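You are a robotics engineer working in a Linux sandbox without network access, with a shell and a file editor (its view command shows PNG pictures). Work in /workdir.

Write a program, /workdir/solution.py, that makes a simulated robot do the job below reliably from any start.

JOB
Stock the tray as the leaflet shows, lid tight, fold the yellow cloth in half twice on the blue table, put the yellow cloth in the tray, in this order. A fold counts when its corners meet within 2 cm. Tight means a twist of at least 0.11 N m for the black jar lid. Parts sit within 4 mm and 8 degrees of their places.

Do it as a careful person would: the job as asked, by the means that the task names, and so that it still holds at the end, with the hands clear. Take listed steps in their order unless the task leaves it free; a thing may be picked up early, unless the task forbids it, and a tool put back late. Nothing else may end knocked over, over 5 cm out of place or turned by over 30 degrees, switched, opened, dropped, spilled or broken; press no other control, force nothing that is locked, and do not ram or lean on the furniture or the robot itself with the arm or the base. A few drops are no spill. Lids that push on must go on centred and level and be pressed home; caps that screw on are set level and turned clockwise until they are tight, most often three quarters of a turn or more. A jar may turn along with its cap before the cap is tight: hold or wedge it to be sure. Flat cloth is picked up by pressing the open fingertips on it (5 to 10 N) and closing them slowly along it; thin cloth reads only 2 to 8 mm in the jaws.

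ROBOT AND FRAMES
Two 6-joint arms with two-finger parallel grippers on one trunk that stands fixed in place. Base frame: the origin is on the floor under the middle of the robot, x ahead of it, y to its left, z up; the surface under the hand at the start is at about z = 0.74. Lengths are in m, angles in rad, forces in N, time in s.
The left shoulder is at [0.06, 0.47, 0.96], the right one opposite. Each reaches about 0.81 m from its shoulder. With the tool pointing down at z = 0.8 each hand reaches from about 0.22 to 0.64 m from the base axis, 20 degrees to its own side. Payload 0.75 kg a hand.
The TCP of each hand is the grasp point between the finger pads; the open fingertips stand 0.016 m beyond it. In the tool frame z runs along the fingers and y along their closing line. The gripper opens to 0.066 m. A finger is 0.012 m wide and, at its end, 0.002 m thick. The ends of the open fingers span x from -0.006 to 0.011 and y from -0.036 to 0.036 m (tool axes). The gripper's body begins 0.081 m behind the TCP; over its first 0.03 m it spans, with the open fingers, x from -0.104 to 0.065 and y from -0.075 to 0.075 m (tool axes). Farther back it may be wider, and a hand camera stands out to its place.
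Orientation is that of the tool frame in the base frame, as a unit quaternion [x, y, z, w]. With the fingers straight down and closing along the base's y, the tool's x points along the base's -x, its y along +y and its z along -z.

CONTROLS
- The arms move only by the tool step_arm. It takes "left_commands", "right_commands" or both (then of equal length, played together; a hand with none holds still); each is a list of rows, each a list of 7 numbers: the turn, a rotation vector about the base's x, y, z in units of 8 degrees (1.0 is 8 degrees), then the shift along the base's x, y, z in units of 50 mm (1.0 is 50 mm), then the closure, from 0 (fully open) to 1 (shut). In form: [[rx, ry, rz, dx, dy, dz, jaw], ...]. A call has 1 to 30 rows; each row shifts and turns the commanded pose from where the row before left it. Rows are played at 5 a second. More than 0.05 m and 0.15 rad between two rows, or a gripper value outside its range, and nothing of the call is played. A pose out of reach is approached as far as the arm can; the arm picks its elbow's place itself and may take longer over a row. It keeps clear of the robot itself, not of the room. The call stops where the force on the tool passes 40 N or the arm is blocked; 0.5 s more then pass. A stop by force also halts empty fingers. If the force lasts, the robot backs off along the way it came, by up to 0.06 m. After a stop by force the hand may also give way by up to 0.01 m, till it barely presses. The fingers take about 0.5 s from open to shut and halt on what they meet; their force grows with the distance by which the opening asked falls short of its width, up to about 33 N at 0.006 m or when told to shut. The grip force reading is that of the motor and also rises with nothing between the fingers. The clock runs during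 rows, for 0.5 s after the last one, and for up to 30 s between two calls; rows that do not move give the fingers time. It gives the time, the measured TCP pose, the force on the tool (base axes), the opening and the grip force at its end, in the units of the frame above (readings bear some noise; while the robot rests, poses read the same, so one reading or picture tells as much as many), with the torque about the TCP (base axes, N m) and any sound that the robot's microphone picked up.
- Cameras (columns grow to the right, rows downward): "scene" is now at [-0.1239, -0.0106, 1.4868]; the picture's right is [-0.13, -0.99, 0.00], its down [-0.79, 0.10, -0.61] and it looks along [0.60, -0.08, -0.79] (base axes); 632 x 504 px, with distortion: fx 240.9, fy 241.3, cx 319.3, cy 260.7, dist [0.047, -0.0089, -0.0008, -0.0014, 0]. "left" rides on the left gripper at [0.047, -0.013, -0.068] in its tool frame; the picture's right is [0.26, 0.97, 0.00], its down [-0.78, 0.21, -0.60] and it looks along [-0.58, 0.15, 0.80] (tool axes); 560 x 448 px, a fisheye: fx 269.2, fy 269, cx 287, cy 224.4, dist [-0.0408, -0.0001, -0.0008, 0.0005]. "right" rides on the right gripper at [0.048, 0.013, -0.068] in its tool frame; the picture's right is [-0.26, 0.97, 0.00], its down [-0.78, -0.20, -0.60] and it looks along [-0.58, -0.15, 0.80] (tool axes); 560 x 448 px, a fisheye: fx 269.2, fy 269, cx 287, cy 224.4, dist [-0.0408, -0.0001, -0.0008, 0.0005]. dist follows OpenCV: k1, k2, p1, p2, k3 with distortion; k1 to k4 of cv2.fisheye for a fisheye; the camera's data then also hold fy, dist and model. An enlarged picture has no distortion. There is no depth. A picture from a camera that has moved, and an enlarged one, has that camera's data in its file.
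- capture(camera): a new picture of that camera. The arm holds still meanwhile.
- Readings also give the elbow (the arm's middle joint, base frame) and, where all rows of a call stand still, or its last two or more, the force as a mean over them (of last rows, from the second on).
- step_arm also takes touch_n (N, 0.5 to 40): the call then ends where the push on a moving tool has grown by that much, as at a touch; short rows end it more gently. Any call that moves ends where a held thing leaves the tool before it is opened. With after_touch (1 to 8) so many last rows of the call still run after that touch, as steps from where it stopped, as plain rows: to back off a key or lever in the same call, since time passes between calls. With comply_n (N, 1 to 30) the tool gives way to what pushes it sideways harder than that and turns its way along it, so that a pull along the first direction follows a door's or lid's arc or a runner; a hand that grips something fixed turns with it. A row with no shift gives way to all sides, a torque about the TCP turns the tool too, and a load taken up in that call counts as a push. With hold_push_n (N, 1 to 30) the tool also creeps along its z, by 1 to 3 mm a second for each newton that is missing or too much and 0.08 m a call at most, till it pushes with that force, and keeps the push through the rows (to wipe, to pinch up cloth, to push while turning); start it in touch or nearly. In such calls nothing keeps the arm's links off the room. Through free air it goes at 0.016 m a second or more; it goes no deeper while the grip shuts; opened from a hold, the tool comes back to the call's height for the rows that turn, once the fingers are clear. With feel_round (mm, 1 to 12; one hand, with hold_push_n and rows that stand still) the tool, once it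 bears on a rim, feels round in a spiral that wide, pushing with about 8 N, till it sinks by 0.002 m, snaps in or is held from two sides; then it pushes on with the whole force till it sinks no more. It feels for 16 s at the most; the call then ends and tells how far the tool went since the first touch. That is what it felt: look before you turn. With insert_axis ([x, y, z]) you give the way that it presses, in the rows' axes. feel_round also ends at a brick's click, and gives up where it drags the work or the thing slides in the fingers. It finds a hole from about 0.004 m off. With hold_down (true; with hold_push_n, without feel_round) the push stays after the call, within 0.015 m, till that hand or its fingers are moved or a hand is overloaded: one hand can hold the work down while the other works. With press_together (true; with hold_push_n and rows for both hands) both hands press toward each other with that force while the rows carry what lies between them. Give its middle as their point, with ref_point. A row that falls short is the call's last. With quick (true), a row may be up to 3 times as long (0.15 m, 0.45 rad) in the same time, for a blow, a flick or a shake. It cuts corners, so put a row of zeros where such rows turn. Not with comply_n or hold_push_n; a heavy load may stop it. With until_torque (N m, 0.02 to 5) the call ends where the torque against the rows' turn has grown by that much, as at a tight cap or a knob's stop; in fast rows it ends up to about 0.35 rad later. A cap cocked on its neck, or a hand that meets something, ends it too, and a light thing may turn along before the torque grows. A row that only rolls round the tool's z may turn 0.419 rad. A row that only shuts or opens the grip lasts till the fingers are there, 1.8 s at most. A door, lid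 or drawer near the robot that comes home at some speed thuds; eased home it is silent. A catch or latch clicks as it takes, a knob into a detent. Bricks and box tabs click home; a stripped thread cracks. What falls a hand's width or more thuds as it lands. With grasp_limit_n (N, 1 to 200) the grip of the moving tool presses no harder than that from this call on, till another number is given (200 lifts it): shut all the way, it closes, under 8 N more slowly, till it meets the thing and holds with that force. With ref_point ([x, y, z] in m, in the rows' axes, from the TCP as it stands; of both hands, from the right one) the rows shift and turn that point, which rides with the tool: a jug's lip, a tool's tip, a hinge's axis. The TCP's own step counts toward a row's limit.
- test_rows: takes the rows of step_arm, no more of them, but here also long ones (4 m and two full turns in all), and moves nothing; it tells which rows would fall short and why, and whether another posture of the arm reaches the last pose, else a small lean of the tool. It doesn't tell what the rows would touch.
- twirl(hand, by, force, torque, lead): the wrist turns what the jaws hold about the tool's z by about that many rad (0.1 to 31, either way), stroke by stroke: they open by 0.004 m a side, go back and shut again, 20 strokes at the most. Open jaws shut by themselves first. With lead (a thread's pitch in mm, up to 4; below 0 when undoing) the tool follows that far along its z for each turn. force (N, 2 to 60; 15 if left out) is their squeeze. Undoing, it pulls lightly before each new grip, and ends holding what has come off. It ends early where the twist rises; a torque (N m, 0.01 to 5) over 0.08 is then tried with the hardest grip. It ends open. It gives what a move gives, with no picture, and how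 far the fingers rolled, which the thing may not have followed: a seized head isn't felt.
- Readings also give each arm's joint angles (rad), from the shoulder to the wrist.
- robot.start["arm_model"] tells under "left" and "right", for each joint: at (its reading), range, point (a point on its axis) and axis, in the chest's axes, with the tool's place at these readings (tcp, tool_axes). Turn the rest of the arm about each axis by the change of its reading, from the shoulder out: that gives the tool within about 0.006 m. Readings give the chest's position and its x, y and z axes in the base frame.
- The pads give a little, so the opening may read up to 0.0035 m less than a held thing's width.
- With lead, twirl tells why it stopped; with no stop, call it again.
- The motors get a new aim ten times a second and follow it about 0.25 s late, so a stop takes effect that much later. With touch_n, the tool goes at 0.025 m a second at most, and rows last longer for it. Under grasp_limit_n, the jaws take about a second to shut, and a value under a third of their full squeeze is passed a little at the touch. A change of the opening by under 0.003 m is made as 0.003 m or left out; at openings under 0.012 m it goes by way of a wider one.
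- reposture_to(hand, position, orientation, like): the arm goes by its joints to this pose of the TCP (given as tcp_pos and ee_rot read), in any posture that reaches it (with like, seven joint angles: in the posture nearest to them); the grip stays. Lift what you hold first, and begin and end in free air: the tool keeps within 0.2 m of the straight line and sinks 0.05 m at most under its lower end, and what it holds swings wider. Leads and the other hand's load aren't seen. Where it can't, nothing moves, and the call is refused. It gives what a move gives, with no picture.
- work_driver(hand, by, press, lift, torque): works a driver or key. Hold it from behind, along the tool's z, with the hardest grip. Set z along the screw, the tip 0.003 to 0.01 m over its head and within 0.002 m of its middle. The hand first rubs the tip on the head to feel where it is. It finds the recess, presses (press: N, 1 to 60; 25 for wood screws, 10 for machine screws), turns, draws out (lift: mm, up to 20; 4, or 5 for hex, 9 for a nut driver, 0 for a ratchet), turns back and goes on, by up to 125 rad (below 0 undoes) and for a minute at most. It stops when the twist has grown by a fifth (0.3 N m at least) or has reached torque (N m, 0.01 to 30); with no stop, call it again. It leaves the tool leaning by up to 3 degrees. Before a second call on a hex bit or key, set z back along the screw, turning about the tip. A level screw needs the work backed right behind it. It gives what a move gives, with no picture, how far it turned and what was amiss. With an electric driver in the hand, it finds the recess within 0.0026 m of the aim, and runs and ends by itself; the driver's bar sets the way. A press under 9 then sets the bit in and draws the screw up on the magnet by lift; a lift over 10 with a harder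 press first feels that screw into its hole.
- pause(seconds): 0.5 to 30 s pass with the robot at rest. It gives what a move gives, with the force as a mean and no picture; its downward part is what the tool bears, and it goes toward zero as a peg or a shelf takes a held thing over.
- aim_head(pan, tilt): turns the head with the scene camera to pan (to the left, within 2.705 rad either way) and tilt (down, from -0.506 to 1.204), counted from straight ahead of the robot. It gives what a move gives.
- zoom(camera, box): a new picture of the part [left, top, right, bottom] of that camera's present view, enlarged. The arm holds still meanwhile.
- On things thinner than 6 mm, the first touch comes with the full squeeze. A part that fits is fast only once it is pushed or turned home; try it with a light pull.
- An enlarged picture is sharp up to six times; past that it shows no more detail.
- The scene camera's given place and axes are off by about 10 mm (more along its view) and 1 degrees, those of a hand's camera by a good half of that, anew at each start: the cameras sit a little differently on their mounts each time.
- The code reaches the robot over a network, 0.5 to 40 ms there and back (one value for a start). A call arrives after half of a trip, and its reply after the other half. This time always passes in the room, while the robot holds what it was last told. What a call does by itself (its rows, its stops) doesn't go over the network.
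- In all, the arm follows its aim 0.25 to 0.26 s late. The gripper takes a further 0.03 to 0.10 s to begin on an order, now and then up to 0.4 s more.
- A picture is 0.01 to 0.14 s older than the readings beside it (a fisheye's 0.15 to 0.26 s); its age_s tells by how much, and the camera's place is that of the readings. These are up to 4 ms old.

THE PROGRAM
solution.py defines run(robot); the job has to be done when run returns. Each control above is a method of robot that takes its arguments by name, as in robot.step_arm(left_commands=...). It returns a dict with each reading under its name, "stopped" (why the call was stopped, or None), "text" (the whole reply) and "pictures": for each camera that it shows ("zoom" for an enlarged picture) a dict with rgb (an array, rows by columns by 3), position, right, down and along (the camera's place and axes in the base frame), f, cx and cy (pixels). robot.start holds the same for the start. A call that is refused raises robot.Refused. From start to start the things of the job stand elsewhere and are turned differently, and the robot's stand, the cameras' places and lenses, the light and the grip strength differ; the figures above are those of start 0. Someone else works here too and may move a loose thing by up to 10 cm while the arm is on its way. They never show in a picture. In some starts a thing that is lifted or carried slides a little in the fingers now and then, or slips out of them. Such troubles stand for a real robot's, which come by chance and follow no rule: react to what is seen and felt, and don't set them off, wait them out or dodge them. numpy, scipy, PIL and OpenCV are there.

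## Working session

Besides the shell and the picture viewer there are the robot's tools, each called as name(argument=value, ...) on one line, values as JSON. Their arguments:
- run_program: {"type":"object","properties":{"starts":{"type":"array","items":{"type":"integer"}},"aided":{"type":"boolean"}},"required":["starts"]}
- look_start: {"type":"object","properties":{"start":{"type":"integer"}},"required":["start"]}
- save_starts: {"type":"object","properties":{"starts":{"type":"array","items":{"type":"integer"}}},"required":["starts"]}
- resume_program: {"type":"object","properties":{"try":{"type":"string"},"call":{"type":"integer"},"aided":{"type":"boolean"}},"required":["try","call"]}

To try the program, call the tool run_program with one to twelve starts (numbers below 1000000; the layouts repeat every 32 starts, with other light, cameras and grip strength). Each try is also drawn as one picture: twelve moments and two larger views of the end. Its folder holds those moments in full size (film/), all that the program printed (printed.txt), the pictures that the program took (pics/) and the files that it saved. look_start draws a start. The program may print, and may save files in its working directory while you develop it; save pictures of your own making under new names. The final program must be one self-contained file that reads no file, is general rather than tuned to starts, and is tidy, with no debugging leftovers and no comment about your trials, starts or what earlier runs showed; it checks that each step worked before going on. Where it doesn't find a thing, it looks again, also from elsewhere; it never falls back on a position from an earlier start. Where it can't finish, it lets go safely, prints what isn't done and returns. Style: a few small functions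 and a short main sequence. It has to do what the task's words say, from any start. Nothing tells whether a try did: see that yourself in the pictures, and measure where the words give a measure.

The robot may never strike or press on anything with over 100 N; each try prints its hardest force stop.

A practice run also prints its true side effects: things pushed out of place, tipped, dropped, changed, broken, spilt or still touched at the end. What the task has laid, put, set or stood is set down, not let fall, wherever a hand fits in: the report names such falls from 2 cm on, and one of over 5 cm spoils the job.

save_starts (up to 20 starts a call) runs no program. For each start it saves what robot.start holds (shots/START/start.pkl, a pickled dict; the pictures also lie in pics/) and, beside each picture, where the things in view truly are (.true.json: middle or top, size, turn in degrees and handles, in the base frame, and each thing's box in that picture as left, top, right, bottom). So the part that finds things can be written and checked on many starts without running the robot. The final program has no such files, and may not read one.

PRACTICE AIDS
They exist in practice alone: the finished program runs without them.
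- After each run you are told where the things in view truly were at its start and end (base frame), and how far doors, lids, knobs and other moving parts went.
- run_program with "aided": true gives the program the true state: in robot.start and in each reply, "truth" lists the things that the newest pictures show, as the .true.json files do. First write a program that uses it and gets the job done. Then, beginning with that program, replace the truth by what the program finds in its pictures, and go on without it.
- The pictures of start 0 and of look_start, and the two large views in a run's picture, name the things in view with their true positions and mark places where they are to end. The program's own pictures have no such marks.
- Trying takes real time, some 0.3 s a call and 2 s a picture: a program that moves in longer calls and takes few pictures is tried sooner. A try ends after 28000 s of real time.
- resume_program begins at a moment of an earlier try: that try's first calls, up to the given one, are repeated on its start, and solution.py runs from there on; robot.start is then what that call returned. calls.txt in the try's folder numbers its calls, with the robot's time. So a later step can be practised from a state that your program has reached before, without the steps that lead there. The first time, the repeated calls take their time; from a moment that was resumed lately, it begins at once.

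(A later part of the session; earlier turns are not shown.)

```bash
cd /workdir; cat src/60_bench.py src/50_parts.py
```

```text
# ---------------------------------------------------------------- the bench: calibration and map

LEAFLET_UP = np.array([0.55, 0, 1])  # the slope of the leaflet's face
TRUNK = (0.175, 0.835)  # x of the front and z of the top of the deck between the arms


def looking(wrist, target, heading):
    """Tool pose with the wrist at a given place and the hand camera turned to the target."""
    pose = tool(wrist, heading)
    for _ in range(3):
        have, want = pose[:3, :3] @ unit((-0.35, 0, 0.94)), unit(target - apply(pose, (0.047, 0, 0.132)))
        pose = nudged(pose, np.r_[0, 0, 0, np.cross(have, want)])
    return pose @ frame((0, 0, 0.2))


class Bench:
    """The robot at its table: both arms, the head camera and the tray, in one calibrated frame."""

    # wrist places and headings from which each hand camera looks at the tray to calibrate its arm
    SIGHTS = {"right": [((0.23, -0.40, 1.12), 10), ((0.23, -0.16, 1.04), 10), ((0.23, -0.16, 1.04), 90),
                        ((0.50, -0.18, 1.06), 90), ((0.50, -0.18, 1.11), -60), ((0.51, -0.40, 1.06), -30)],
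              "left": [((0.30, 0.20, 1.14), 10), ((0.21, -0.05, 1.06), 10), ((0.21, -0.06, 1.02), -95),
                       ((0.39, 0.02, 1.06), -125), ((0.46, 0.10, 1.06), 10), ((0.48, 0.20, 1.06), -40)]}

    def __init__(self, robot):
        self.robot = robot
        self.left, self.right = self.arms = Arm(robot, "left"), Arm(robot, "right")
        self.head, self.correction, self.tray = None, np.eye(4), None
        self.bounds, self.desk, self.leaflet, self.heap = None, None, None, np.zeros((0, 3))
        self.parts = make_parts()
        self.loose = list(self.parts)

    def park(self, *arms):
        """Take the hands up and aside, out of the head camera's way."""
        for arm in arms or self.arms:
            home = tool((0.3, 0.45 * arm.sign, 1.06))
            if length(gap(arm.pose, home)) > 0.05:
                arm.move(raised(arm.pose, max(TABLE + 0.17 - arm.pose[2, 3], 0)), home, speed=0.24)

    def look(self, centre=None, radius=0.1):
        """A head picture: the whole view, or enlarged to a ball of this radius."""
        if centre is None:
            self.head = self.robot.capture(camera="scene")["pictures"]["scene"]
            return View(self.head, self.correction)
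        whole = View(self.head, self.correction)
        size = np.array(whole.rgb.shape[1::-1])
        depth = (centre - whole.eye) @ whole.pose[:3, 2]
        half = size * np.clip(self.head["f"] * radius / depth / size[1], 1 / 14, 0.49)
        middle = np.clip(whole.project(centre), half, size - half)
        box = [int(round(v)) for v in np.r_[middle - half, middle + half]]
        return View(self.robot.zoom(camera="scene", box=box)["pictures"]["zoom"], self.correction)

    def find_tray(self):
        """Find the tray, and by it the true pose of the head camera over the table."""
        for pan, tilt in ((0.0, 0.88), (-0.35, 0.8), (0.35, 0.95)):
            self.robot.aim_head(pan=pan, tilt=tilt)
            self.tray = Tray(rough_tray(self.look()))
            view = self.look(self.tray.pose[:3, 3], 0.19)
            x, share = fit_shape([view], self.tray, lambda x: [view.pose @ inv(nudged(view.pose, x)) @ self.tray.pose],
                                 [0.03] * 6, reaches=(24, 12, 8, 5, 3, 2))
            trace("head", np.round(x * ([1e3] * 3 + [57] * 3), 1), share)  #DEV
            if share[0] > 0.5:
                self.correction = nudged(view.pose, x) @ inv(view.pose)
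                return
        raise Trouble("the tray was not found")

    def track_tray(self):
        """Follow the tray if it has been moved; gives the picture of it."""
        for attempt in range(2):
            start = rough_tray(self.look()) if attempt else self.tray.pose
            view = self.look(start[:3, 3], 0.19)
            x, share = fit_shape([view], self.tray, lambda x: [nudged(start, np.r_[x[:2], 0, 0, 0, x[2]])],
                                 [0.02, 0.02, 0.05], reaches=(12, 8, 5, 3, 2))
            move = nudged(start, np.r_[x[:2], 0, 0, 0, x[2]]) @ inv(self.tray.pose)
            trace("tray", share, np.round(x * 1000, 1))  #DEV
            if share[0] > 0.45:
                if length(apply(move, self.tray.hole("stick")) - self.tray.hole("stick")) > 0.002:
                    self.move_tray(move)
                break
        return view

    def move_tray(self, move):
        for thing in [self.tray] + [part for part in self.parts if part not in self.loose]:
            thing.pose = move @ thing.pose

    def calibrate(self):
        """Fit the arms' errors and the tray's place to hand pictures of the tray."""
        views, first = [], self.tray.pose
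        for arm in self.arms:
            for wrist, heading in self.SIGHTS[arm.side]:
                arm.move(looking(wrist, apply(first, (0.03, 0, 0.02)), heading), speed=0.24)
                views.append((arm, arm.look()))
            self.park(arm)
        self.fit(views)

    def fit(self, views):
        first = self.tray.pose

        def parts(x):
            return {self.left: x[:18], self.right: x[18:36]}, nudged(first, np.r_[x[36:38], 0, 0, 0, x[38]])

        def place(x):
            errors, tray = parts(x)
            return [inv(arm.camera_correction(view.q, errors[arm])) @ tray for arm, view in views]

        x, shares = fit_shape([view for _, view in views], self.tray, place, np.r_[ARM_SPREAD, ARM_SPREAD, 0.02, 0.02, 0.03],
                              reaches=(45, 30, 20, 12, 8, 5, 3, 2))
        errors, self.tray.pose = parts(x)
        self.left.error, self.right.error = errors[self.left], errors[self.right]
        self.correction = self.tray.pose @ inv(first) @ self.correction
        trace("calibrated", np.round(shares, 2), self.tray.pose[:3, 3], np.degrees(turn_of(self.tray.pose)))  #DEV
        for arm in self.arms: trace(arm.side, np.round(np.degrees(arm.error[:6]), 2), np.round(arm.error[6:] * 1000, 1))  #DEV
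        if np.median(shares.reshape(2, -1), 1).min() < 0.55:
            raise Trouble("the hand cameras could not make out the tray")

    def map_table(self):
        """Find the blue table's bounds and the face of the leaflet that stands on it."""
        view, grid = self.look(), plane_grid((0.1, -0.8), (1.1, 0.8), 0.005, TABLE)
        pixels = view.project(grid)
        blue = (sample(view.likeness("table"), pixels) > 0.3) & view.contains(pixels)
        blue = grid[largest(blue) > 0]
        self.bounds = ConvexHull(blue[:, :2]).equations
        along = frame(turn=np.radians(wrapped(4 * cv2.minAreaRect(np.float32(blue[:, :2]))[2]) / 4) * UP)
        self.desk = along @ frame((np.percentile(apply(inv(along), blue)[:, 0], 0.5), 0, TABLE))
        trace("desk", self.desk[:3, 3], np.degrees(turn_of(self.desk)[2]))  #DEV
        view = self.look(apply(self.tray.pose, (0.2, 0.2, 0.05)), 0.25)
        places = plane_grid(*apply(self.tray.pose, [(0.1, 0, 0), (0.3, 0.5, 0)])[:, :2], 0.005, TABLE).reshape(-1, 3)
        white, along = view.likeness("white"), np.linspace(0.01, 0.1, 8)[:, None]
        face = np.r_[along * (0, -2, 0) + 0.006 * LEAFLET_UP, along * LEAFLET_UP + (0, -0.006, 0)]
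        beside = np.r_[along * (0, -2, 0) - (0.008, 0, 0), along * LEAFLET_UP + (0, 0.008, 0)]
        best = (-np.inf, None)
        for turn in (frame(turn=np.radians(yaw) * UP) for yaw in range(-12, 13, 2)):
            on, off = (sample(white, view.project(places[:, None] + apply(turn, p))).mean(1) for p in (face, beside))
            best = max(best, ((on - off).max(), shifted(turn, places[(on - off).argmax()])), key=lambda b: b[0])
        trace("leaflet", best[0], best[1][:3, 3], np.degrees(turn_of(best[1])[2]))  #DEV
        self.leaflet = apply(best[1], [(0, -y, 0) + z * LEAFLET_UP for y in np.linspace(0, 0.42, 29)
                                       for z in np.linspace(0, 0.265, 20)])

    def on_table(self, points, margin=0.0):
        return (np.asarray(points)[..., :2] @ self.bounds[:, :2].T + self.bounds[:, 2]).max(-1) < -margin

    def spot(self, x, y, z=0.0):
        """The place x behind the table's near edge, y to the left of the tray and z over the table."""
        return apply(self.desk, (x, y + apply(inv(self.desk), self.tray.surface(0.02))[:, 1].max(), z))

    def table_places(self, step, margin=0.0):
        """Places on the table that the tray and the leaflet leave free."""
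        places = plane_grid((0.15, -0.6), (0.85, 0.7), step, TABLE).reshape(-1, 3)
        places = places[self.on_table(places, margin) & ~self.tray.covers(places, margin)]
        return places[cKDTree(self.leaflet[:, :2]).query(places[:, :2])[0] > 0.012 + margin]

    def overlook(self):
        """Pictures of the table and the tray, the head's first, each with the places to search in it."""
        self.park()
        tray_view = self.track_tray()
        on_table, on_tray = self.table_places(0.004, 0.004), self.tray.surface(0.004)
        yield self.look(apply(self.tray.pose, (0.05, 0.33, 0.02)), 0.36), on_table
        yield tray_view, on_tray[on_tray[:, 2] < TABLE + 0.01]
        yield tray_view, on_tray[on_tray[:, 2] > TABLE + 0.01]
        for arm, y in ((self.left, 0.4), (self.right, 0.15), (self.left, 0.2)):
            target = apply(self.tray.pose, (0, y, 0))
            self.travel(arm, looking(target + 0.38 * UP + 0.12 * unit(arm.shoulder - target), target,
                                     bearing(target - arm.shoulder)))
            view = arm.look()
            self.park(arm)
            yield view, on_table

    def survey(self, wanted, distrust=False):
        """Map the cloth and the loose parts anew, looking from elsewhere too until the wanted part is found."""
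        for i, (view, places) in enumerate(self.overlook()):
            if i == 0:
                grid = plane_grid((0.15, -0.6), (0.85, 0.7), 0.01, TABLE + 0.01)
                cloth = (sample(view.likeness("cloth"), view.project(grid)) > 0.3) & self.on_table(grid)
                depth = cv2.distanceTransform(largest(cloth & ~self.tray.covers(grid, 0.03)), cv2.DIST_L2, 3)
                self.heap = (grid + np.minimum(0.012 * depth, 0.055)[..., None] * UP)[depth > 0]
            for part in self.loose if i == 0 else [wanted]:
                pose = part.search(view, places)
                part.pose = part.pose if pose is None and (i or part is not wanted) else pose
            if wanted.pose is not None and (i or not distrust):
                return
        if wanted.pose is None:
            raise Trouble(f"the {wanted.name} was not found")

    def obstacles(self, but=None):
        parts = [apply(part.pose, part.surface()[0]) for part in self.parts if part is not but and part.pose is not None]
        return np.concatenate([self.tray.surface(), self.leaflet, self.heap, *parts])

    def travel(self, arm, goal, load=None):
        """Go to the goal over whatever is in the way. `load` is a carried part and its pose in the tool."""
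        things = self.obstacles(load and load[0])
        tree = cKDTree(things)
        carried = apply(load[1], load[0].surface(0.01)[0]) if load else np.zeros((1, 3))
        start, level = arm.pose, max(arm.pose[2, 3], goal[2, 3])
        for lift in np.arange(0, 0.25, 0.02):
            ends = [arm.within_reach(raised(pose, level + lift - pose[2, 3])) for pose in (start, goal)]
            way = arm.swing(*ends)
            if all(clearance(pose, arm.width, things) > 0.015 and tree.query(apply(pose, carried))[0].min() > 0.022
                   and pose[2, 3] > level - 0.02 for pose in way):
                break
        return arm.move(*way, goal, speed=0.24)


def clearance(pose, width, things):
    """How far the hand is from these points, and its body from the table and the robot's trunk."""
    x, _, z = apply(pose, BODY).T
    body = min(z.min() - TABLE, np.maximum(x - TRUNK[0], z - TRUNK[1]).min()) - 0.008
    return min(hand_distance(apply(inv(pose), things), width).min(), body)


# ---------------------------------------------------------------- the parts

class Part:
    """A turned part: its outline from the foot to the top as (height, radius, colour from there on), in mm."""

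    def __init__(self, name, grip, *outline):
        self.name, self.grip, self.pose = name, grip / 1000, None
        self.outline = np.array([point[:2] for point in outline]) / 1000
        self.colours = np.array([point[2] for point in outline[:-1]])
        self.normals = unit(np.diff(self.outline, axis=0))[:, ::-1] * [-1, 1]
        self.height, self.radius = self.outline.max(0)

    def girth(self, z):
        return np.interp(z, *self.outline[:self.outline[:, 0].argmax() + 1].T, left=0, right=0)

    def rings(self, step):
        """Height, radius, outward normal (up, out) and stretch number of rings all over the surface."""
        rings = []
        for i, (start, end) in enumerate(zip(self.outline, self.outline[1:])):
            count = int(length(end - start) / step) + 1
            rings += [(*(start + (end - start) * (k + 0.5) / count), *self.normals[i], i) for k in range(count)]
        return np.array(rings).T

    def hides(self, points, eye):
        """Which of these points the part itself hides from the eye."""
        ray = points[:, None] + unit(eye - points)[:, None] * np.arange(0.002, 0.06, 0.002)[:, None]
        return ((length(ray[..., :2]) < self.girth(ray[..., 2]) - 5e-4) & (ray[..., 2] < self.outline[-1, 0])).any(1)

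    def edges(self, eye, reach):
        """Points, tangents, inward normals and pixel bias of the outline and the borders between colours."""
        z, r, up, out, _ = self.rings(0.002)
        cosine = (out * r + up * (z - eye[2])) / (out * length(eye[:2]) + 1e-9)
        z, r, up, out, cosine = (a[np.abs(cosine) < 1] for a in (z, r, up, out, cosine))
        parts = []
        for side in (1, -1):
            angle = np.arctan2(eye[1], eye[0]) + side * np.arccos(cosine)
            parts.append((around(z, r, angle), around(out, -up, angle), -around(up, out, angle)))
        for i, (z, r) in enumerate(self.outline[1:-1]):
            angle = np.linspace(0, 2 * np.pi, int(r * 3000), endpoint=False)
            points, faces = around(z, r, angle), [around(*normal, angle) for normal in self.normals[i:i + 2]]
            seen = [((eye - points) * face).sum(1) > 0 for face in faces]
            convex = np.linalg.det(self.normals[i:i + 2]) < 0
            use = (seen[0] != seen[1]) & convex | seen[0] & seen[1] & (self.colours[i] != self.colours[i + 1])
            parts.append((points[use], around(0, 1, angle + np.pi / 2)[use], -(faces[0] + faces[1])[use]))
        points, along, inward = (np.concatenate(a) for a in zip(*parts))
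        shown = ~self.hides(points, eye)
        return points[shown], along[shown], inward[shown], np.zeros(shown.sum())

    @staticmethod
    def contrast(colours, edges, reach):
        root = 16 * np.sqrt(np.maximum(colours, 0))
        change = root[:, 2:] - root[:, :-2]
        return length(change - 0.5 * change.mean(-1, keepdims=True))

    def surface(self, step=0.005):
        """Points all over the part, their normals and their colours."""
        z, r, up, out, stretch = self.rings(step)[..., None]
        angle = np.linspace(0, 2 * np.pi, 14, endpoint=False)
        return (around(z, r, angle).reshape(-1, 3), around(up, out, angle).reshape(-1, 3),
                self.colours[stretch.astype(int)].repeat(len(angle)))

    def probes(self, eye):
        """For each colour, points that show it to the eye; for None, points just beside the part."""
        points, normals, colours = self.surface()
        sight = unit(eye - points)
        shown = ((sight * normals).sum(1) > 0.2) & ~self.hides(points, eye)
        probes = {colour: points[shown & (colours == colour)] for colour in set(colours[shown])}
        rim, along, inward = self.edges(eye, 0)[:3]
        sight = unit(eye - rim)
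        across = unit(np.cross(along, sight))
        beside = rim - 0.004 * across * np.sign((across * inward).sum(1))[:, None]
        return {**probes, None: beside[~self.hides(beside - 0.03 * sight, eye)]}

    def stance(self, heading=None):
        """Its pose on a level surface through the origin: upright, or lying with its top towards `heading`."""
        if heading is None:
            return np.eye(4)
        foot, top = self.outline[2:4, 1].max(), self.radius
        slope = np.arctan((top - foot) / self.height)
        return (frame(UP * (foot + top) / 2, np.radians(heading) * UP) @ frame(turn=(0, np.pi / 2 - slope, 0))
                @ frame(-UP * self.height / 2))

    def match(self, view, stance, places):
        """How well the picture shows the part in this stance at each of the places, from 0 to 1."""
        scores = {}
        for colour, points in self.probes(apply(inv(stance), view.eye - places.mean(0))).items():
            points = apply(stance, points[::len(points) // 24 + 1])
            pixels = view.project(places[:, None] + points)
            if colour is not None:
                scores[colour] = (sample(view.likeness(colour), pixels) * view.contains(pixels)).mean(1)
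            else:
                beside = 1 - np.max([sample(view.likeness(c), pixels) for c in set(self.colours)], 0).mean(1)
        return np.mean(np.sqrt(list(scores.values())), 0) ** 2 * beside

    def search(self, view, places):
        """Where on these places the picture shows the part, upright or lying; None if it does not."""
        coloured, found = np.max([blur(view.likeness(colour), 2) for colour in set(self.colours)], 0), []
        for stance in map(self.stance, [None, *range(0, 360 if self.height > self.radius else 0, 12)]):
            near = places[sample(coloured, view.project(places + apply(stance, UP * self.height / 2))) > 0.2]
            if len(near):
                scores = self.match(view, stance, near)
                found.append((scores.max() * (1 + stance[2, 2]), shifted(stance, near[scores.argmax()])))
        found = [pose for score, pose in sorted(found, key=lambda f: -f[0])[:5] if score > 0.2]
        fits = [self.refine([view], pose) for pose in found]
        pose, share = max(fits, key=lambda f: f[1] + 0.05 * f[0][2, 2], default=(None, 0))
        trace("search", self.name, [(round(f[0][2, 2]), round(f[1], 2)) for f in fits], None if pose is None else pose[:3, 3])  #DEV
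        return pose if share > 0.6 else None

    def refine(self, views, pose, spread=None, axes=np.eye(4), reach=0.005):
        """The pose fitted to the pictures' edges, and the share of them that match.

        It may shift and turn by about `spread` in the given axes; by default it stays on its surface.
        """
        spread = spread or [0.01, 0.01, 0.0007, 1e-3, 1e-3, 1e-3 if pose[2, 2] > 0.5 else 0.2]
        pivot = frame(apply(pose, UP * self.grip), turn_of(axes))

        def place(x):
            return [pivot @ frame(x[:3], x[3:]) @ inv(pivot) @ pose] * len(views)

        pixels = min(view.picture["f"] / length(view.eye - pivot[:3, 3]) for view in views) * reach
        x, shares = fit_shape(views, self, place, spread, reaches=np.maximum(pixels / np.array([1, 1, 2, 4, 8]), 2.5))
        return place(x)[0], shares.mean()


def around(z, r, angle):
    return np.stack(np.broadcast_arrays(r * np.cos(angle), r * np.sin(angle), z), -1)


def make_parts():
    """The parts in the leaflet's order, each with the height at which it is gripped."""
    return [
        Part("jar", 33, (0, 0, "white"), (0, 22.2, "white"), (19.4, 22.3, "green"), (36.2, 22.3, "white"),
             (39, 22.2, "white"), (41.5, 19.1, "white"), (51, 19.1, "white"), (51, 16.5, "white"), (49.3, 16.5, "balm"),
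             (49.3, 0)),
        Part("lid", 8, (0, 0, "black"), (0, 22.9, "black"), (14, 22.9, "black"), (14, 0)),
        Part("spray", 50, (0, 0, "brown"), (0, 13, "brown"), (1.4, 14.7, "brown"), (16.3, 14.9, "label"),
             (25.4, 14.9, "brown"), (35, 14.7, "brown"), (41, 11.5, "brown"), (44, 7, "brown"), (44.5, 10.2, "lime"),
             (56.5, 10.1, "lime"), (57, 8.3, "lime"), (76.8, 7.6, "lime"), (78, 6.5, "lime"), (78, 0)),
        Part("roll-on", 42, (0, 0, "brown"), (0, 9.4, "brown"), (1, 9.9, "brown"), (21.9, 10.1, "orange"),
             (46.1, 10.1, "brown"), (50.2, 10, "orange"), (68.5, 10, "orange"), (69.8, 9.1, "orange"), (69.8, 0)),
        Part("stick", 54, (0, 0, "wood"), (0, 6.2, "wood"), (3.3, 7.8, "wood"), (60, 7.9, "wood"), (66, 7.1, "wood"),
             (73, 10.7, "wood"), (82, 10.8, "wood"), (86.5, 7.5, "wood"), (88, 0))]
```

```bash
cd /workdir; cat src/10_geometry.py src/30_arm.py
```

```text
from collections import namedtuple
from functools import cached_property

import cv2
import numpy as np
from scipy.spatial import ConvexHull, cKDTree
from scipy.spatial.transform import Rotation

TABLE = 0.74  # height of the table top; the arms are calibrated against it
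UP = np.array([0.0, 0.0, 1.0])


class Trouble(Exception):
    """A step could not be done."""


# ---------------------------------------------------------------- geometry

def unit(v):
    v = np.asarray(v, float)
    return v / (np.linalg.norm(v, axis=-1, keepdims=True) + 1e-12)


def length(v):
    return np.linalg.norm(v, axis=-1)


def frame(at=(0, 0, 0), turn=(0, 0, 0)):
    """4 x 4 pose from a place and a rotation vector."""
    pose = np.eye(4)
    pose[:3, :3] = cv2.Rodrigues(np.array(turn, float))[0]
    pose[:3, 3] = at
    return pose


def turn_of(pose):
    return Rotation.from_matrix(pose[:3, :3]).as_rotvec()


def apply(pose, points):
    return np.asarray(points, float) @ pose[:3, :3].T + pose[:3, 3]


def inv(pose):
    return np.linalg.inv(pose)


def shifted(pose, by):
    return frame(by) @ pose


def raised(pose, by):
    return shifted(pose, by * UP)


def nudged(pose, x):
    """The pose shifted by x[:3] and turned about its own origin by x[3:], in base axes."""
    return frame(pose[:3, 3] + x[:3], x[3:]) @ frame(-pose[:3, 3]) @ pose


def gap(start, end):
    """The nudge that takes start to end."""
    return np.r_[end[:3, 3] - start[:3, 3], turn_of(end @ inv(start))]


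def tool(at, heading=0.0, lean=0.0):
    """Tool pose whose fingers point down, leaning by `lean` towards `heading` (degrees)."""
    return frame(at, np.radians(heading) * UP) @ frame(turn=(0, np.radians(180 - lean), 0))


def bearing(v):
    return np.degrees(np.arctan2(v[1], v[0]))


def towards(degrees):
    return np.array([np.cos(np.radians(degrees)), np.sin(np.radians(degrees)), 0.0])


def wrapped(degrees):
    return (degrees + 180) % 360 - 180


def solve(residual, x, spread, rounds=3, tolerance=np.inf):
    """Robust Gauss-Newton with a zero-mean prior; gives the solution and its information."""
    x, spread = np.array(x, float), np.asarray(spread, float)
    for _ in range(rounds):
        r = residual(x)
        slope = np.stack([(residual(x + d) - r) / 1e-4 for d in np.diag(spread * 1e-4)], 1)
        weighted = slope.T / (1 + (r / tolerance) ** 2)
        information = weighted @ slope + np.eye(len(x))
        x -= spread * np.linalg.solve(information, weighted @ r + x / spread)
    return x, information / np.outer(spread, spread)


# ---------------------------------------------------------------- arms

OPEN = 0.066
WRIST, REACH = (0, 0, -0.2), 0.594  # the wrist in tool axes, and how far from the shoulder it may go
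PINCH, TIPS = np.array([0.002, 0, 0.01]), np.array([0.002, 0, 0.016])  # in tool axes: where the fingers hold, and end
BODY = np.array([(-0.12, 0, -0.081), (0.068, 0, -0.058), (0, 0.078, -0.08), (0, -0.078, -0.08)])  # its corners
JOINTS = [0, 1, 3, 4, 5, 6]
SLACK = np.array([1.5, 13, 5, 2, 2.5, 1.5]) * 1e-3  # how far friction lets each joint trail its aim (rad)
STIFFNESS = np.array([60, 265, 227, 10, 37, 10])  # of each joint (N m/rad)
# spread of an arm's errors: joint zeros, place and turn of its base, place and turn of its camera
ARM_SPREAD = np.r_[0.03, 0.02, 0.02, 0.08, 0.04, 0.05, [0.004] * 3, [0.01] * 3, [0.006] * 3, [0.008] * 3]


def closure_for(width):
    return float(np.clip(1 - width / OPEN, 0, 1))


def hand_distance(points, width):
    """Rough distance of points (tool axes) from a gripper that is open by `width`."""
    x, y, z = np.moveaxis(points, -1, 0)
    y, back = np.abs(y), 0.016 - z
    out = y - width / 2

    def box(x0, x1, half, z0, z1):
        return np.max([x0 - x, x - x1, y - half, z0 - z, z - z1], 0)

    fingers = np.max([-back, back - 0.1, -out, 0.9 * (out - np.minimum(0.003 + 0.48 * back, 0.04)),
                      -x - 0.006 - 0.2 * back, 0.9 * (x - np.minimum(0.007 + 0.45 * back, 0.035))], 0)
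    return np.min([fingers, box(-0.035, 0.04, 0.078, -0.25, -0.08), box(0.035, 0.068, 0.028, -0.1, -0.058),
                   box(-0.12, 0, 0.026, -0.15, -0.081)], 0)


class Arm:
    """One arm: its calibrated kinematics and its moves. All poses are true poses, not readings."""

    def __init__(self, robot, side):
        self.robot, self.side = robot, side
        model = robot.start["arm_model"][side]
        chest = np.array(robot.start["chest position"])
        self.zero = np.array(model["at"])[JOINTS]
        self.pivots = np.array(model["point"])[JOINTS] + chest
        self.axes = unit(np.array(model["axis"])[JOINTS])
        self.home = frame(model["tcp"] + chest, Rotation.from_matrix(np.array(model["tool_axes"]).T).as_rotvec())
        self.shoulder = self.pivots[1]
        self.sign = np.sign(self.shoulder[1])
        self.limits = np.array(model["range"])[JOINTS] + [0.04, -0.04]
        self.limits[2, 0] = 0.6  # never quite stretched out
        self.error = np.zeros(len(ARM_SPREAD))
        self.camera = inv(self.read_pose(robot.start)) @ stated_pose(robot.start["pictures"][side])
        self.reply, self.closure, self.drive, self.push = robot.start, 0.0, np.zeros(6), 0.0

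    def read_pose(self, reply):
        return frame(reply[self.side + "_tcp_pos"], Rotation.from_quat(reply[self.side + "_ee_rot"]).as_rotvec())

    def chain(self, q):
        """Nominal tool pose and Jacobian at the joint angles q."""
        pose, pivots, axes = np.eye(4), [], []
        for pivot, axis, angle in zip(self.pivots, self.axes, q - self.zero):
            pivots.append(apply(pose, pivot))
            axes.append(pose[:3, :3] @ axis)
            link = frame(turn=axis * angle)
            link[:3, 3] = pivot - link[:3, :3] @ pivot
            pose = pose @ link
        pose = pose @ self.home
        return pose, np.vstack([np.cross(axes, pose[:3, 3] - np.array(pivots)).T, np.transpose(axes)])

    def base(self, error):
        return frame(self.shoulder + error[6:9], error[9:12]) @ frame(-self.shoulder)

    def correction(self, q, error):
        """What turns a pose read at the joint angles q into the true one."""
        return self.base(error) @ self.chain(q + error[:6])[0] @ inv(self.chain(q)[0])

    def camera_correction(self, q, error):
        read = self.chain(q)[0]
        mount = nudged(self.camera, error[12:]) @ inv(self.camera)
        return self.correction(q, error) @ read @ mount @ inv(read)

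    @property
    def q(self):
        return np.array(self.reply[self.side + "_joint angles"])[JOINTS]

    @property
    def pose(self):
        return self.correction(self.q, self.error) @ self.read_pose(self.reply)

    @property
    def width(self):
        return self.reply[self.side + "_grip_width"]

    @property
    def force(self):
        return np.array(self.reply[self.side + "_ft_force"])

    def pose_at(self, q):
        return self.base(self.error) @ self.chain(q + self.error[:6])[0]

    def joints_for(self, pose, q=None):
        """Joint readings at which the tool has this pose, searched from q, and whether it gets there."""
        pose = inv(self.base(self.error)) @ pose
        if q is None:
            wrist, sense = apply(pose, WRIST) - self.shoulder, self.axes[0, 2]
            elbow = 0.2 + 2 * np.arccos(min(length(wrist) / 0.606, 0.99))
            shoulder = 1.47 - elbow / 2 - np.arcsin(wrist[2] / length(wrist))
            q = np.array([np.radians(bearing(wrist)) * sense, shoulder, elbow, 0, 0, 0])
            q[3:] = Rotation.from_rotvec(turn_of(inv(self.chain(q)[0]) @ pose)).as_euler("ZYZ") * [sense, 1, sense]
        else:
            q = q + self.error[:6]
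        for _ in range(20):
            now, jacobian = self.chain(q)
            miss = gap(now, pose)
            if length(miss) < 1e-5:
                break
            step = np.linalg.solve(jacobian.T @ jacobian + 1e-5 * np.eye(6), jacobian.T @ miss)
            q = q + step * min(1, 0.4 / np.abs(step).max())
        return q - self.error[:6], length(miss) < 1e-3

    def stretch(self, pose):
        return length(apply(pose, WRIST) - self.shoulder)

    def strain(self, pose):
        """How awkward this pose is for the arm: 0 at ease, infinite out of reach."""
        if not 0.22 < self.stretch(pose) < REACH:
            return np.inf
        q, found = self.joints_for(pose)
        if not found or q[4] < 0.25 or np.any(q < self.limits[:, 0]) or np.any(q > self.limits[:, 1]):
            return np.inf
        return max(self.stretch(pose) - 0.55, 0) * 25 + max(0.6 - q[4], 0) * 3 + (q[3] / 2) ** 2 + (q[5] / 2.5) ** 2

    def within_reach(self, pose):
        out = apply(pose, WRIST) - self.shoulder
        level = length(out[:2])
        return shifted(pose, -np.r_[out[:2], 0] / level * max(level - np.sqrt((REACH - 0.002) ** 2 - out[2] ** 2), 0))

    def swing(self, start, end):
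        """Poses on the way from start to end when the joints turn evenly."""
        a, b = self.joints_for(start, self.q)[0], self.joints_for(end)[0]
        way = gap(start, end)
        count = int(max(length(way[:3]) / 0.04, np.abs(b - a).max() / 0.13, length(way[3:]) / 0.13)) + 1
        return [self.pose_at(a + (b - a) * k / count) for k in range(count + 1)]

    def aim(self, q):
        """The commanded pose that holds the joints at q against sag, friction and what the hand pushes down on."""
        sag = np.array([0, -0.012 - 0.016 * np.sin(q[1] + 0.2), -0.01, 0, 0.002, 0])
        bend = -self.push * self.chain(q)[1][2] / STIFFNESS if self.push else 0
        return self.chain(q + sag + bend + SLACK * self.drive)[0]

    def rows(self, poses, counts, push=0.0):
        """Rows that take the tool through these poses, with so many rows for each, pushing down with this force."""
        true, q, rows = self.pose, self.joints_for(self.pose, self.q)[0], []
        aim, self.push = self.aim(q), push
        for pose, count in zip(poses, counts):
            for k in range(1, count + 1):
                before, q = q, self.joints_for(nudged(true, gap(true, pose) * k / count), q)[0]
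                self.drive = np.where(np.abs(q - before) > 0.001, np.sign(q - before), self.drive)
                step, aim = gap(aim, self.aim(q)), self.aim(q)
                parts = int(max(length(step[:3]) / 0.049, length(step[3:]) / 0.145)) + 1
                rows += [np.r_[step[3:] / np.radians(8), step[:3] / 0.05] / parts] * parts
            true = pose
        return [[*map(float, row), self.closure] for row in rows]

    def counts(self, poses, speed):
        """How many rows each leg through the poses takes at this speed."""
        ways = [gap(start, end) for start, end in zip([self.pose, *poses], poses)]
        return [int(max(length(way[:3]) * 5, length(way[3:]) * 1.6) / speed) + 1 for way in ways]

    def play(self, rows, **options):
        return play_both({self: rows}, **options)

    def rest(self, count=1):
        return [[0.0] * 6 + [self.closure]] * count

    def move(self, *poses, speed=0.2, **options):
        """Go through the poses in straight lines; gives why the move was stopped, if it was."""
        stopped = self.play(self.rows(poses, self.counts(poses, speed)), **options)
        trace("move", self.side, np.round(poses[-1][:3, 3], 4), np.round(gap(poses[-1], self.pose) * ([1e3] * 3 + [57] * 3), 1), self.force, self.width, stopped or "")  #DEV
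        return stopped

    def lower(self, pose):
        """Go down to the pose in shrinking steps that correct sideways; gives whether nothing halted the hand."""
        stalls = 0
        while (height := self.pose[2, 3] - pose[2, 3]) > 0.0012 and stalls < 3:
            down, push = min(height, max(height / 2, 0.004), 0.015), self.force[2]
            stopped = self.move(raised(pose, height - down), speed=0.08)
            stalled = self.pose[2, 3] - pose[2, 3] > height - 0.3 * down
            stalls = 3 if stopped or stalled and self.force[2] > max(push, 0) + 10 else (stalls + 1) * stalled
        return height < 0.004

    def rise(self, height):
        """Come up off what the hand bears on: at first the arm only unbends."""
        start, back = self.pose, unit(self.give(UP))
        for _ in range(4):
            if self.pose[2, 3] < start[2, 3] + 0.001:
                self.move(shifted(self.pose, 0.009 * back), speed=0.1)
        self.move(raised(start, height), speed=0.1)

    def way(self, direction):
        """A true direction in the axes of the rows."""
        q = self.joints_for(shifted(self.pose, 0.005 * direction), self.q)[0]
        return unit(gap(self.chain(self.joints_for(self.pose, self.q)[0])[0], self.chain(q)[0])[:3])

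    def give(self, force):
        """How far beyond a thing the tool must be aimed to push on it with this force."""
        slopes = self.chain(self.q)[1][:3]
        return slopes @ (force @ slopes / STIFFNESS)

    def press(self, force, rows=None, **options):
        """Bear down with this force, at rest or through the rows; being soft, the arm is aimed aslant for it."""
        axis = self.way(-UP) if "feel_round" in options else unit(self.give(-UP))
        stopped = self.play(rows or self.rest(5), hold_push_n=force, insert_axis=axis.tolist(), **options)
        trace("press", self.side, np.round(self.pose[:3, 3], 4), self.force, self.reply[self.side + "_ft_torque"], self.width, (stopped or "")[:70])  #DEV
        self.drive[1] = 1
        return stopped

    def ease(self):
        """Take the push away again, without lifting."""
        for _ in range(4):
            if self.force[2] > 5:
                self.play([[0.0, 0.0, 0.0, *map(float, self.give(UP * min(self.force[2] - 2, 12)) / 0.05), self.closure]])

    def grip(self, width, wait=4, **options):
        self.closure = closure_for(width)
        self.play(self.rest(wait), **options)
        return self.width

    def look(self, box=None):
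        self.play(self.rest())
        q = self.q
        if box is None:
            picture = self.robot.capture(camera=self.side)["pictures"][self.side]
        else:
            picture = self.robot.zoom(camera=self.side, box=box)["pictures"]["zoom"]
        view = View(picture, self.camera_correction(q, self.error), self.pose, self.width)
        view.q = q
        return view


def play_both(rows, **options):
    """Play each arm's rows at once; gives why they were stopped, if they were."""
    most = max(map(len, rows.values()))
    for i in range(0, most, 30):
        reply = next(iter(rows)).robot.step_arm(**options, **{
            arm.side + "_commands": (rows[arm] + arm.rest(most))[i:min(i + 30, most)] for arm in rows})
        for arm in rows:
            arm.reply = reply
        if reply["stopped"]:
            break
    return reply["stopped"]


def together(paths, speed=0.2, **options):
    """Take both hands through their poses at once; `paths` gives equally many for each arm."""
    counts = np.max([arm.counts(poses, speed) for arm, poses in paths.items()], 0)
    stopped = play_both({arm: arm.rows(poses, counts) for arm, poses in paths.items()}, **options)
    for arm, poses in paths.items(): trace("move2", arm.side, np.round(poses[-1][:3, 3], 4), np.round(gap(poses[-1], arm.pose) * ([1e3] * 3 + [57] * 3), 1), arm.force, arm.width, stopped or "")  #DEV
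    return stopped
```

```bash
cd /workdir; cat src/20_view.py src/40_tray.py dev/harness.py; cat exp/full.py
```

```text
# ---------------------------------------------------------------- pictures

COLOURS = {"table": (90, 130, 165), "white": (190, 203, 198), "balm": (220, 240, 125), "green": (67, 135, 93),
           "lime": (95, 215, 102), "brown": (56, 53, 55), "label": (38, 87, 170), "orange": (190, 114, 67),
           "wood": (92, 61, 48), "black": (51, 55, 58), "cloth": (205, 180, 75)}


def stated_pose(picture):
    pose = frame(picture["position"])
    axes = np.array([picture["right"], picture["down"], picture["along"]]).T
    pose[:3, :3] = Rotation.from_matrix(axes).as_matrix()
    return pose


class View:
    """A picture together with the corrected pose of its camera."""

    def __init__(self, picture, correction, hand=None, width=0.0):
        self.picture, self.hand, self.width = picture, hand, width
        self.rgb = np.asarray(picture["rgb"], np.float32)
        self.smooth = blur(self.rgb, 0.9)
        self.pose = correction @ stated_pose(picture)
        self.eye, self.maps = self.pose[:3, 3], {}

    @cached_property
    def plain(self):
        """The picture in a standard light, going by the colour that the blue table shows."""
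        pixels = self.project(plane_grid((0.3, -0.4), (0.7, 0.45), 0.005, TABLE))
        rgb = sample(self.smooth, pixels)[self.contains(pixels)]
        blueness = rgb[:, 2] / (rgb[:, 0] + 10)
        table = rgb[blueness > max(0.85 * np.percentile(np.r_[blueness, 0], 90), 1)]
        return np.float32(self.smooth * COLOURS["table"] / np.median(table, 0)) if len(table) > 30 else self.smooth

    def likeness(self, name):
        """How much each pixel looks like a colour, from 0 to 1."""
        if name not in self.maps:
            have, want = self.plain + 15, np.add(COLOURS[name], 15)
            tint = length(have / have.sum(-1, keepdims=True) - want / want.sum())
            shade = np.log(have.sum(-1) / want.sum())
            self.maps[name] = np.float32(np.exp(-(tint / 0.08) ** 2 - (shade / 0.8) ** 2))
        return self.maps[name]

    def project(self, points):
        p = self.picture
        x, y, z = np.moveaxis((np.asarray(points, float) - self.eye) @ self.pose[:3, :3], -1, 0)
        k = p.get("dist")
        if p.get("model") == "fisheye":
            r = np.hypot(x, y) + 1e-12
            angle = np.arctan2(r, z)
            scale = angle * np.polyval([k[3], k[2], k[1], k[0], 1], angle ** 2) / r
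            a, b = x * scale, y * scale
        else:
            a, b = x / np.maximum(z, 1e-3), y / np.maximum(z, 1e-3)
            if k is not None:
                r2 = np.minimum(a * a + b * b, 3.0)
                scale = np.polyval([k[4], k[1], k[0], 1], r2)
                a, b = (a * scale + 2 * k[2] * a * b + k[3] * (r2 + 2 * a * a),
                        b * scale + 2 * k[3] * a * b + k[2] * (r2 + 2 * b * b))
        return np.stack([p["cx"] + p["f"] * a, p["cy"] + p.get("fy", p["f"]) * b], -1)

    def contains(self, pixels):
        size = np.array(self.rgb.shape[1::-1])
        inside = np.all((pixels > 2) & (pixels < size - 3), axis=-1)
        if self.picture.get("model") == "fisheye":
            inside &= length(pixels - size / 2) < 0.49 * size[0]
        return inside

    def hidden(self, points):
        """Which of these points lie behind the fingers of the hand that goes with this view."""
        if self.hand is None:
            return np.zeros(np.shape(points)[:-1], bool)
        points, eye = apply(inv(self.hand), points), apply(inv(self.hand), self.eye)
        ray = unit(points - eye)[..., None, :]
        near = np.maximum(-ray @ eye - 0.075, 0.03)
        steps = np.minimum(near + np.arange(0, 0.11, 0.004), length(points - eye)[..., None])
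        return hand_distance(eye + ray * steps[..., None], self.width).min(-1) < 0.0015


def sample(image, pixels):
    """Bilinear values of an image at an array of pixel positions."""
    count = pixels[..., 0].size
    flat = np.zeros((-count % 1024 + count, 2), np.float32)
    flat[:count] = pixels.reshape(-1, 2)
    values = cv2.remap(image, flat.reshape(-1, 1024, 2), None, cv2.INTER_LINEAR, borderMode=cv2.BORDER_REPLICATE)
    return values.reshape(len(flat), -1)[:count].reshape(pixels.shape[:-1] + image.shape[2:])


def blur(image, sigma):
    return cv2.GaussianBlur(np.asarray(image, np.float32), (0, 0), sigma)


def largest(mask):
    """The largest patch of a mask, without specks and threads."""
    count, labels, stats, _ = cv2.connectedComponentsWithStats(cv2.morphologyEx(np.uint8(mask), cv2.MORPH_OPEN, np.ones((3, 3))))
    return np.uint8(labels == 1 + stats[1:, cv2.CC_STAT_AREA].argmax() if count > 1 else labels)


def plane_grid(low, high, step, z):
    xs, ys = (np.arange(a, b, step) for a, b in zip(low, high))
    return np.stack(np.meshgrid(xs, ys, [z], indexing="ij"), -1)[:, :, 0]


def edge_pixels(view, edges, pose):
    """Picture positions and inward normals of a shape's edge points."""
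    points, along, inward = edges[:3]
    at, ahead, inside = (view.project(apply(pose, points + 1e-4 * d)) for d in (0, along, inward))
    normal = unit((ahead - at)[:, ::-1] * [1, -1])
    return at, normal * np.sign(((inside - at) * normal).sum(1))[:, None]


def find_edges(view, shape, pose, reach):
    """For each edge point of the shape, the best matching picture edge within `reach` pixels."""
    edges = shape.edges(apply(inv(pose), view.eye), reach)
    at, normal = edge_pixels(view, edges, pose)
    steps = np.arange(-reach - 1, reach + 1.01, 0.5)
    strength = shape.contrast(sample(view.smooth, at[:, None] + steps[:, None] * normal[:, None]), edges, reach)
    steps = steps[1:-1]
    best = (strength * np.exp(-0.3 * (steps / reach) ** 2)).argmax(1)
    inner = np.clip(best, 1, len(steps) - 2)
    before, peak, after = (strength[np.arange(len(at)), inner + d] for d in (-1, 0, 1))
    offset = steps[inner] + 0.5 * np.clip((after - before) / np.maximum(2 * (2 * peak - before - after), 1e-3), -1, 1)
    seen = view.contains(at) & ~view.hidden(apply(pose, edges[0]))
    found = seen & (best == inner) & (peak > 4)
    targets = at + (offset - edges[3])[:, None] * normal
    return edges[0][found], targets[found], normal[found], seen.sum()


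def fit_shape(views, shape, place, spread, x=None, reaches=(8, 5, 3, 2)):
    """Fit x so that the shape at the poses place(x), one for each view, lies on the pictures' edges.

    Gives x and, for each view, the share of the shape's visible edges that match.
    """
    x = np.zeros(len(spread)) if x is None else x
    for reach in reaches:
        matches = [find_edges(view, shape, pose, reach) for view, pose in zip(views, place(x))]

        def misses(x):
            return [((view.project(apply(pose, points)) - targets) * normals).sum(1)
                    for view, pose, (points, targets, normals, _) in zip(views, place(x), matches)]

        noise = max(1.0, reach / 2)
        x = solve(lambda x: np.concatenate(misses(x)) / noise, x, spread, 3, 0.5)[0]
    return x, np.array([(np.abs(miss) < 1.2).sum() / max(match[3], 30) for miss, match in zip(misses(x), matches)])


# ---------------------------------------------------------------- the tray

class Tray:
    """The tray's shape: origin under its middle, the rack of holes towards +x."""

    HALF, HEIGHT, RACK = np.array([0.154, 0.12]), 0.03, 0.086
    WELL, FLOOR = np.array([-0.034, 0.0]), 0.006  # middle and height of the open compartment's floor
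    HOLES = {"jar": (0.080, 0.023), "spray": (0.010, 0.016), "roll-on": (-0.043, 0.0108), "stick": (-0.092, 0.0089)}

    def __init__(self, pose):
        self.pose = pose

    def hole(self, name):
        return apply(self.pose, (0.12, self.HOLES[name][0], self.HEIGHT))

    def edges(self, eye, reach):
        """Points, tangents, wood-side normals and pixel bias of the outline and, for a close fit, the rims."""
        parts, (x, y), rack = [], self.HALF, self.RACK

        def line(start, end, z, bias=0.0):
            points = np.linspace((*start, z), (*end, z), int(length(np.subtract(end, start)) / 0.006))[1:-1]
            inward = np.cross(UP, unit(points[-1] - points[0]))
            return points, np.tile(inward, (len(points), 1)), np.full(len(points), bias)

        corners = [(rack, -y), (x, -y), (x, y), (rack, y), (-x, y), (-x, -y), (rack, -y)]
        for i, ends in enumerate(zip(corners, corners[1:])):
            points, inward, bias = line(*ends, self.HEIGHT)
            ahead = (eye - points[0]) @ inward[0]
            if ahead < -0.01:
                parts.append((points * [1, 1, 0], 0 * inward + UP, bias))
            if i < 3 and (ahead > 0 or reach < 9):
                parts.append((points, inward, bias))
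            elif ahead > 0.01:  # a wall with a rounded top
                outward = unit(np.cross(np.cross(inward[0], UP), eye - points[0]))
                parts.append((points + 0.003 * (inward - UP + outward * np.sign(outward[2])), inward, bias))
        if reach < 9:
            parts.append(line((rack - 3e-4, y), (rack - 3e-4, -y), self.HEIGHT, 1.2))
            for centre, radius in self.HOLES.values():
                out = np.array([towards(a) for a in np.linspace(0, 360, int(radius * 1500), endpoint=False)])
                parts.append(((0.12, centre, self.HEIGHT) + radius * out, out, np.full(len(out), -0.3)))
        points, inward, bias, along = (np.concatenate(a) for a in zip(*[
            (p, n, b, np.gradient(p, axis=0)) for p, n, b in parts]))
        return points, unit(along), inward, bias

    @staticmethod
    def contrast(colours, edges, reach):
        red, blue = colours[..., 0], colours[..., 2]
        wood = red - 0.7 * blue if reach < 9 else 100 * (red - blue) / (red + blue + 20)
        return wood[:, 2:] - wood[:, :-2]

    def surface(self, step=0.007):
        points = plane_grid(-self.HALF, self.HALF + 1e-6, step, self.HEIGHT).reshape(-1, 3)
        points[np.abs(points[:, :2] - self.WELL).max(1) < 0.112, 2] = self.FLOOR
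        return apply(self.pose, points)

    def covers(self, points, margin=0.0):
        return np.all(np.abs(apply(inv(self.pose), points)[..., :2]) < self.HALF + margin, axis=-1)


def rough_tray(view):
    """Where the picture best shows a wooden rectangle with four dark holes on blue."""
    grid = plane_grid((0.1, -0.7), (0.9, 0.7), 0.003, TABLE + Tray.HEIGHT)
    rgb = sample(view.rgb, view.project(grid))
    wood = np.clip((rgb[..., 0] - rgb[..., 2]) / (rgb.sum(-1) + 10) * 6, -1, 1).astype(np.float32)
    dark = np.log(blur(rgb[..., 0], 6) + 5) - np.log(blur(rgb[..., 0], 1) + 5)
    patch = plane_grid((-0.21, -0.21), (0.2101, 0.2101), 0.003, 0)
    best = (-np.inf, None)
    for yaw in np.radians(np.arange(-45, 46, 3)):
        local = apply(frame(turn=-yaw * UP), patch)[..., :2]
        outside = (np.abs(local) - Tray.HALF).max(-1)
        outline = (outside < 0) * (outside > -0.03) / 1.0 - (outside > 0) * (outside < 0.03) / 1.0
        holes = sum(length(local - (0.12, y)) < radius for y, radius in Tray.HOLES.values()) / 1.0
        score = sum(cv2.matchTemplate(image, np.float32(mask / np.abs(mask).sum()), cv2.TM_CCORR)
                    for image, mask in ((wood, outline), (dark, holes)))
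        i, j = np.unravel_index(score.argmax(), score.shape)
        if score[i, j] > best[0]:
            best = (score[i, j], frame((*grid[i + 70, j + 70, :2], TABLE), yaw * UP))
    return best[1]


import pickle, time, os, sys, traceback
np.set_printoptions(precision=4, suppress=True, linewidth=200)
REC = None
def trace(*a):
    if REC: REC.log(*a)
    elif os.environ.get('TRACE'): print(*a)
def keep(name, thing):
    if REC: pickle.dump(thing, open(f'{REC.n:04d}_{name}.pkl', 'wb'))
def draw(name, image):
    if REC: cv2.imwrite(f'{REC.n:04d}_{name}.png', np.uint8(np.clip(image, 0, 255))[..., ::-1])
def truth(name):
    return REC.truth.get(name)
class Rec:
    def __init__(s, robot):
        global REC
        REC = s; s.truth = {}
        s._r = robot; s.Refused = robot.Refused; s.start = robot.start; s.n = 0; s.t0 = time.time()
        s.f = open('log.pkl', 'wb'); s.txt = open('log.txt', 'w'); s._dump('start', {}, robot.start); s.last = robot.start
    def _dump(s, name, kw, r):
        q = {k: v for k, v in r.items() if k != 'pictures'}
        q['pictures'] = {k: {a: b for a, b in v.items() if a != 'rgb'} for k, v in r.get('pictures', {}).items()}
        for k, v in r.get('pictures', {}).items(): cv2.imwrite(f'p{s.n:04d}_{k}.png', np.asarray(v['rgb'])[..., ::-1], [cv2.IMWRITE_PNG_COMPRESSION, 1])
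        for t in r.get('truth', None) or []: s.truth[t['name']] = t
        pickle.dump((s.n, name, kw, q), s.f); s.f.flush()
    def log(s, *a):
        print(f'[{s.n} t={s.last.get("time", 0):.0f}]', *a, file=s.txt, flush=True)
    def __getattr__(s, name):
        fn = getattr(s._r, name)
        def call(**kw):
            r = fn(**kw); s.n += 1; s._dump(name, kw, r)
            if 'time' in r: s.last = r
            return r
        return call

def checkpoint(b, name):
    import copy
    robot = b.robot; b.robot = None
    for a in b.arms: a.robot = None; a.reply = {k: v for k, v in a.reply.items() if k != 'pictures'}
    head = b.head; b.head = dict(head, rgb=np.zeros(np.shape(head['rgb']), np.uint8))
    import zlib
    plain = lambda o: dict(o.__dict__)
    state = dict(plain(b), arms=None, left=plain(b.left), right=plain(b.right), tray=b.tray.pose, parts=[p.pose for p in b.parts], loose=[p.name for p in b.loose], truth=REC.truth)
    open(f'{REC.n:04d}_{name}.state', 'wb').write(zlib.compress(pickle.dumps(state)))
    b.robot = robot; b.head = head
    for a in b.arms: a.robot = robot
def restore(robot, blob):
    import zlib, base64
    state = pickle.loads(zlib.decompress(base64.b64decode(blob) if isinstance(blob, str) else blob))
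    b = Bench.__new__(Bench); b.__dict__.update(state); b.robot = robot
    if REC: REC.truth = {**state['truth'], **REC.truth}
    for side in ('left', 'right'):
        a = Arm.__new__(Arm); a.push = 0.0; a.__dict__.update(state[side]); a.robot = robot; setattr(b, side, a)
    b.arms = (b.left, b.right); b.tray = Tray(state['tray']); b.parts = make_parts()
    for p, pose in zip(b.parts, state['parts']): p.pose = pose
    b.loose = [p for p in b.parts if p.name in state['loose']]
    return b
def report(*names):
    for n in names or ('white tester jar','black jar lid','tester spray','orange roll-on','massage stick','wooden tray'):
        t=truth(n)
        if t: trace('truth',{k:v for k,v in t.items() if k not in('box','size','foot_top_z')})
def cloth_truth(arm=None):
    t=truth('yellow cloth')
    if not t: return None
    return np.array(t['own_corners']).round(3).tolist(), t['lies_open']
def gaps():
    c=np.array(truth('yellow cloth')['own_corners']); return [round(1000*length(c[i]-c[j])) for i,j in ((0,1),(1,2),(2,3),(3,0),(0,2),(1,3))]
def snap(b,name,outline=None):
    if not REC: return
    if outline and name=='spread': v=outline.view
    elif name=='end': v=b.look(apply(b.tray.pose,(-0.03,0,0)),0.13)
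    elif name in('fold1','fold2','turned','patted'): v=b.look(outline.centre,0.16 if name in('fold1','turned') else 0.11)
    else: v=b.look(b.spot(0.18,0.1 if name!='hang' else -0.1,0.08 if name in('hang','lay') else 0),0.3 if name=='lay' else 0.22)
    t=truth('yellow cloth')
    if name=='spread' and b.robot.last['time']>VARIANT.get('limit',380): raise b.robot.Refused('practice time is up')
    trace('snap',name,cloth_truth(),gaps(),[(a.side,fingertips(a).round(3),a.width) for a in b.arms if holding(a)])
    img=np.uint8(v.rgb).copy(); px=lambda p:tuple(int(round(u)) for u in v.project(p))
    if outline and name=='spread':
        for p in outline.points[::4]: cv2.circle(img,px(p),0,(255,0,255),-1)
        for tip in outline.tips():
            cv2.circle(img,px(tip.at),4,(255,0,0) if tip.doubt<1.5 else (0,0,0),1); cv2.putText(img,f'{tip.doubt:.1f}',px(tip.at-unit(tip.sides.sum(0))*0.015),0,0.5,(255,255,255),1,cv2.LINE_AA)
    for k,c in enumerate(t['own_corners'] if t else []):
        cv2.circle(img,px(c),2,(0,255,0),-1); cv2.putText(img,f'{k}',px(np.add(c,(-0.015,0.0,0))),0,0.55,(0,255,0),1,cv2.LINE_AA)
    cv2.putText(img,f'{REC.n} {name} {t["lies_open"]} {[g for g in gaps() if g<100] if name not in ("spread","lay") else ""}',(3,20),0,0.7,(255,255,255),2,cv2.LINE_AA)
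    draw('snap',img)
def clear_table(b):
    NAMES=dict(zip('jar lid spray roll-on stick'.split(),('white tester jar','black jar lid','tester spray','orange roll-on','massage stick')))
    for again in range(3):
        try: b.survey(b.loose[0])
        except Trouble: pass
        missed=[]
        for part in sorted([p for p in b.loose if p.pose is not None],key=lambda p:-p.height*(p.pose[2,2]>0.5)):
            things=b.obstacles(part)
            c,arm,hand=min(((effort(a,h,opening(part),things)+abs(l)/15,a,h) for a in b.arms for l,h in holds(part,part.pose)[::2]),key=lambda c:c[0])
            if c==np.inf: missed.append(part); continue
            other=b.left if arm is b.right else b.right; b.park(other)
            arm.closure=1-opening(part,0.025)/OPEN
            b.travel(arm,arm.within_reach(raised(hand,0.07))); arm.move(raised(hand,0.02),hand)
            if arm.grip(0,3)<0.006: missed.append(part); arm.move(arm.within_reach(raised(hand,0.12))); continue
            arm.move(arm.within_reach(raised(hand,0.12)),tool((b.desk[0,3]-0.045,0.15*arm.sign,0.87),bearing(-hand[:3,0])),speed=0.24)
            if arm.width<0.006: missed.append(part)
            arm.grip(OPEN,2)
            part.pose=None
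        for p in missed: p.pose=None
        b.loose=missed
        if not missed: break
    b.loose=[]; b.heap=np.zeros((0,3))
def resumed(robot):
    t,call,closure,blob=min(STATES,key=lambda s:abs(s[0]-robot.start['time']))
    robot=Rec(robot); robot.n=call; b=restore(robot,blob)
    for a in b.arms: a.reply=robot.start; a.closure=closure.get(a.side,a.closure)
    return b
VARIANT={'limit':950,'lay':{1:40,2:12}}
_run=run
def run(robot):
    k=int(abs(robot.start['right_tcp_pos'][0])*1e4+abs(robot.start['left_tcp_pos'][1])*1e4+abs(robot.start['left_ft_force'][0])*10)%2
    TILT[1]=(30,45)[k]; VARIANT['lay']={1:TILT[1],2:(12,36)[k]}
    print('variant',k); _run(robot)
```

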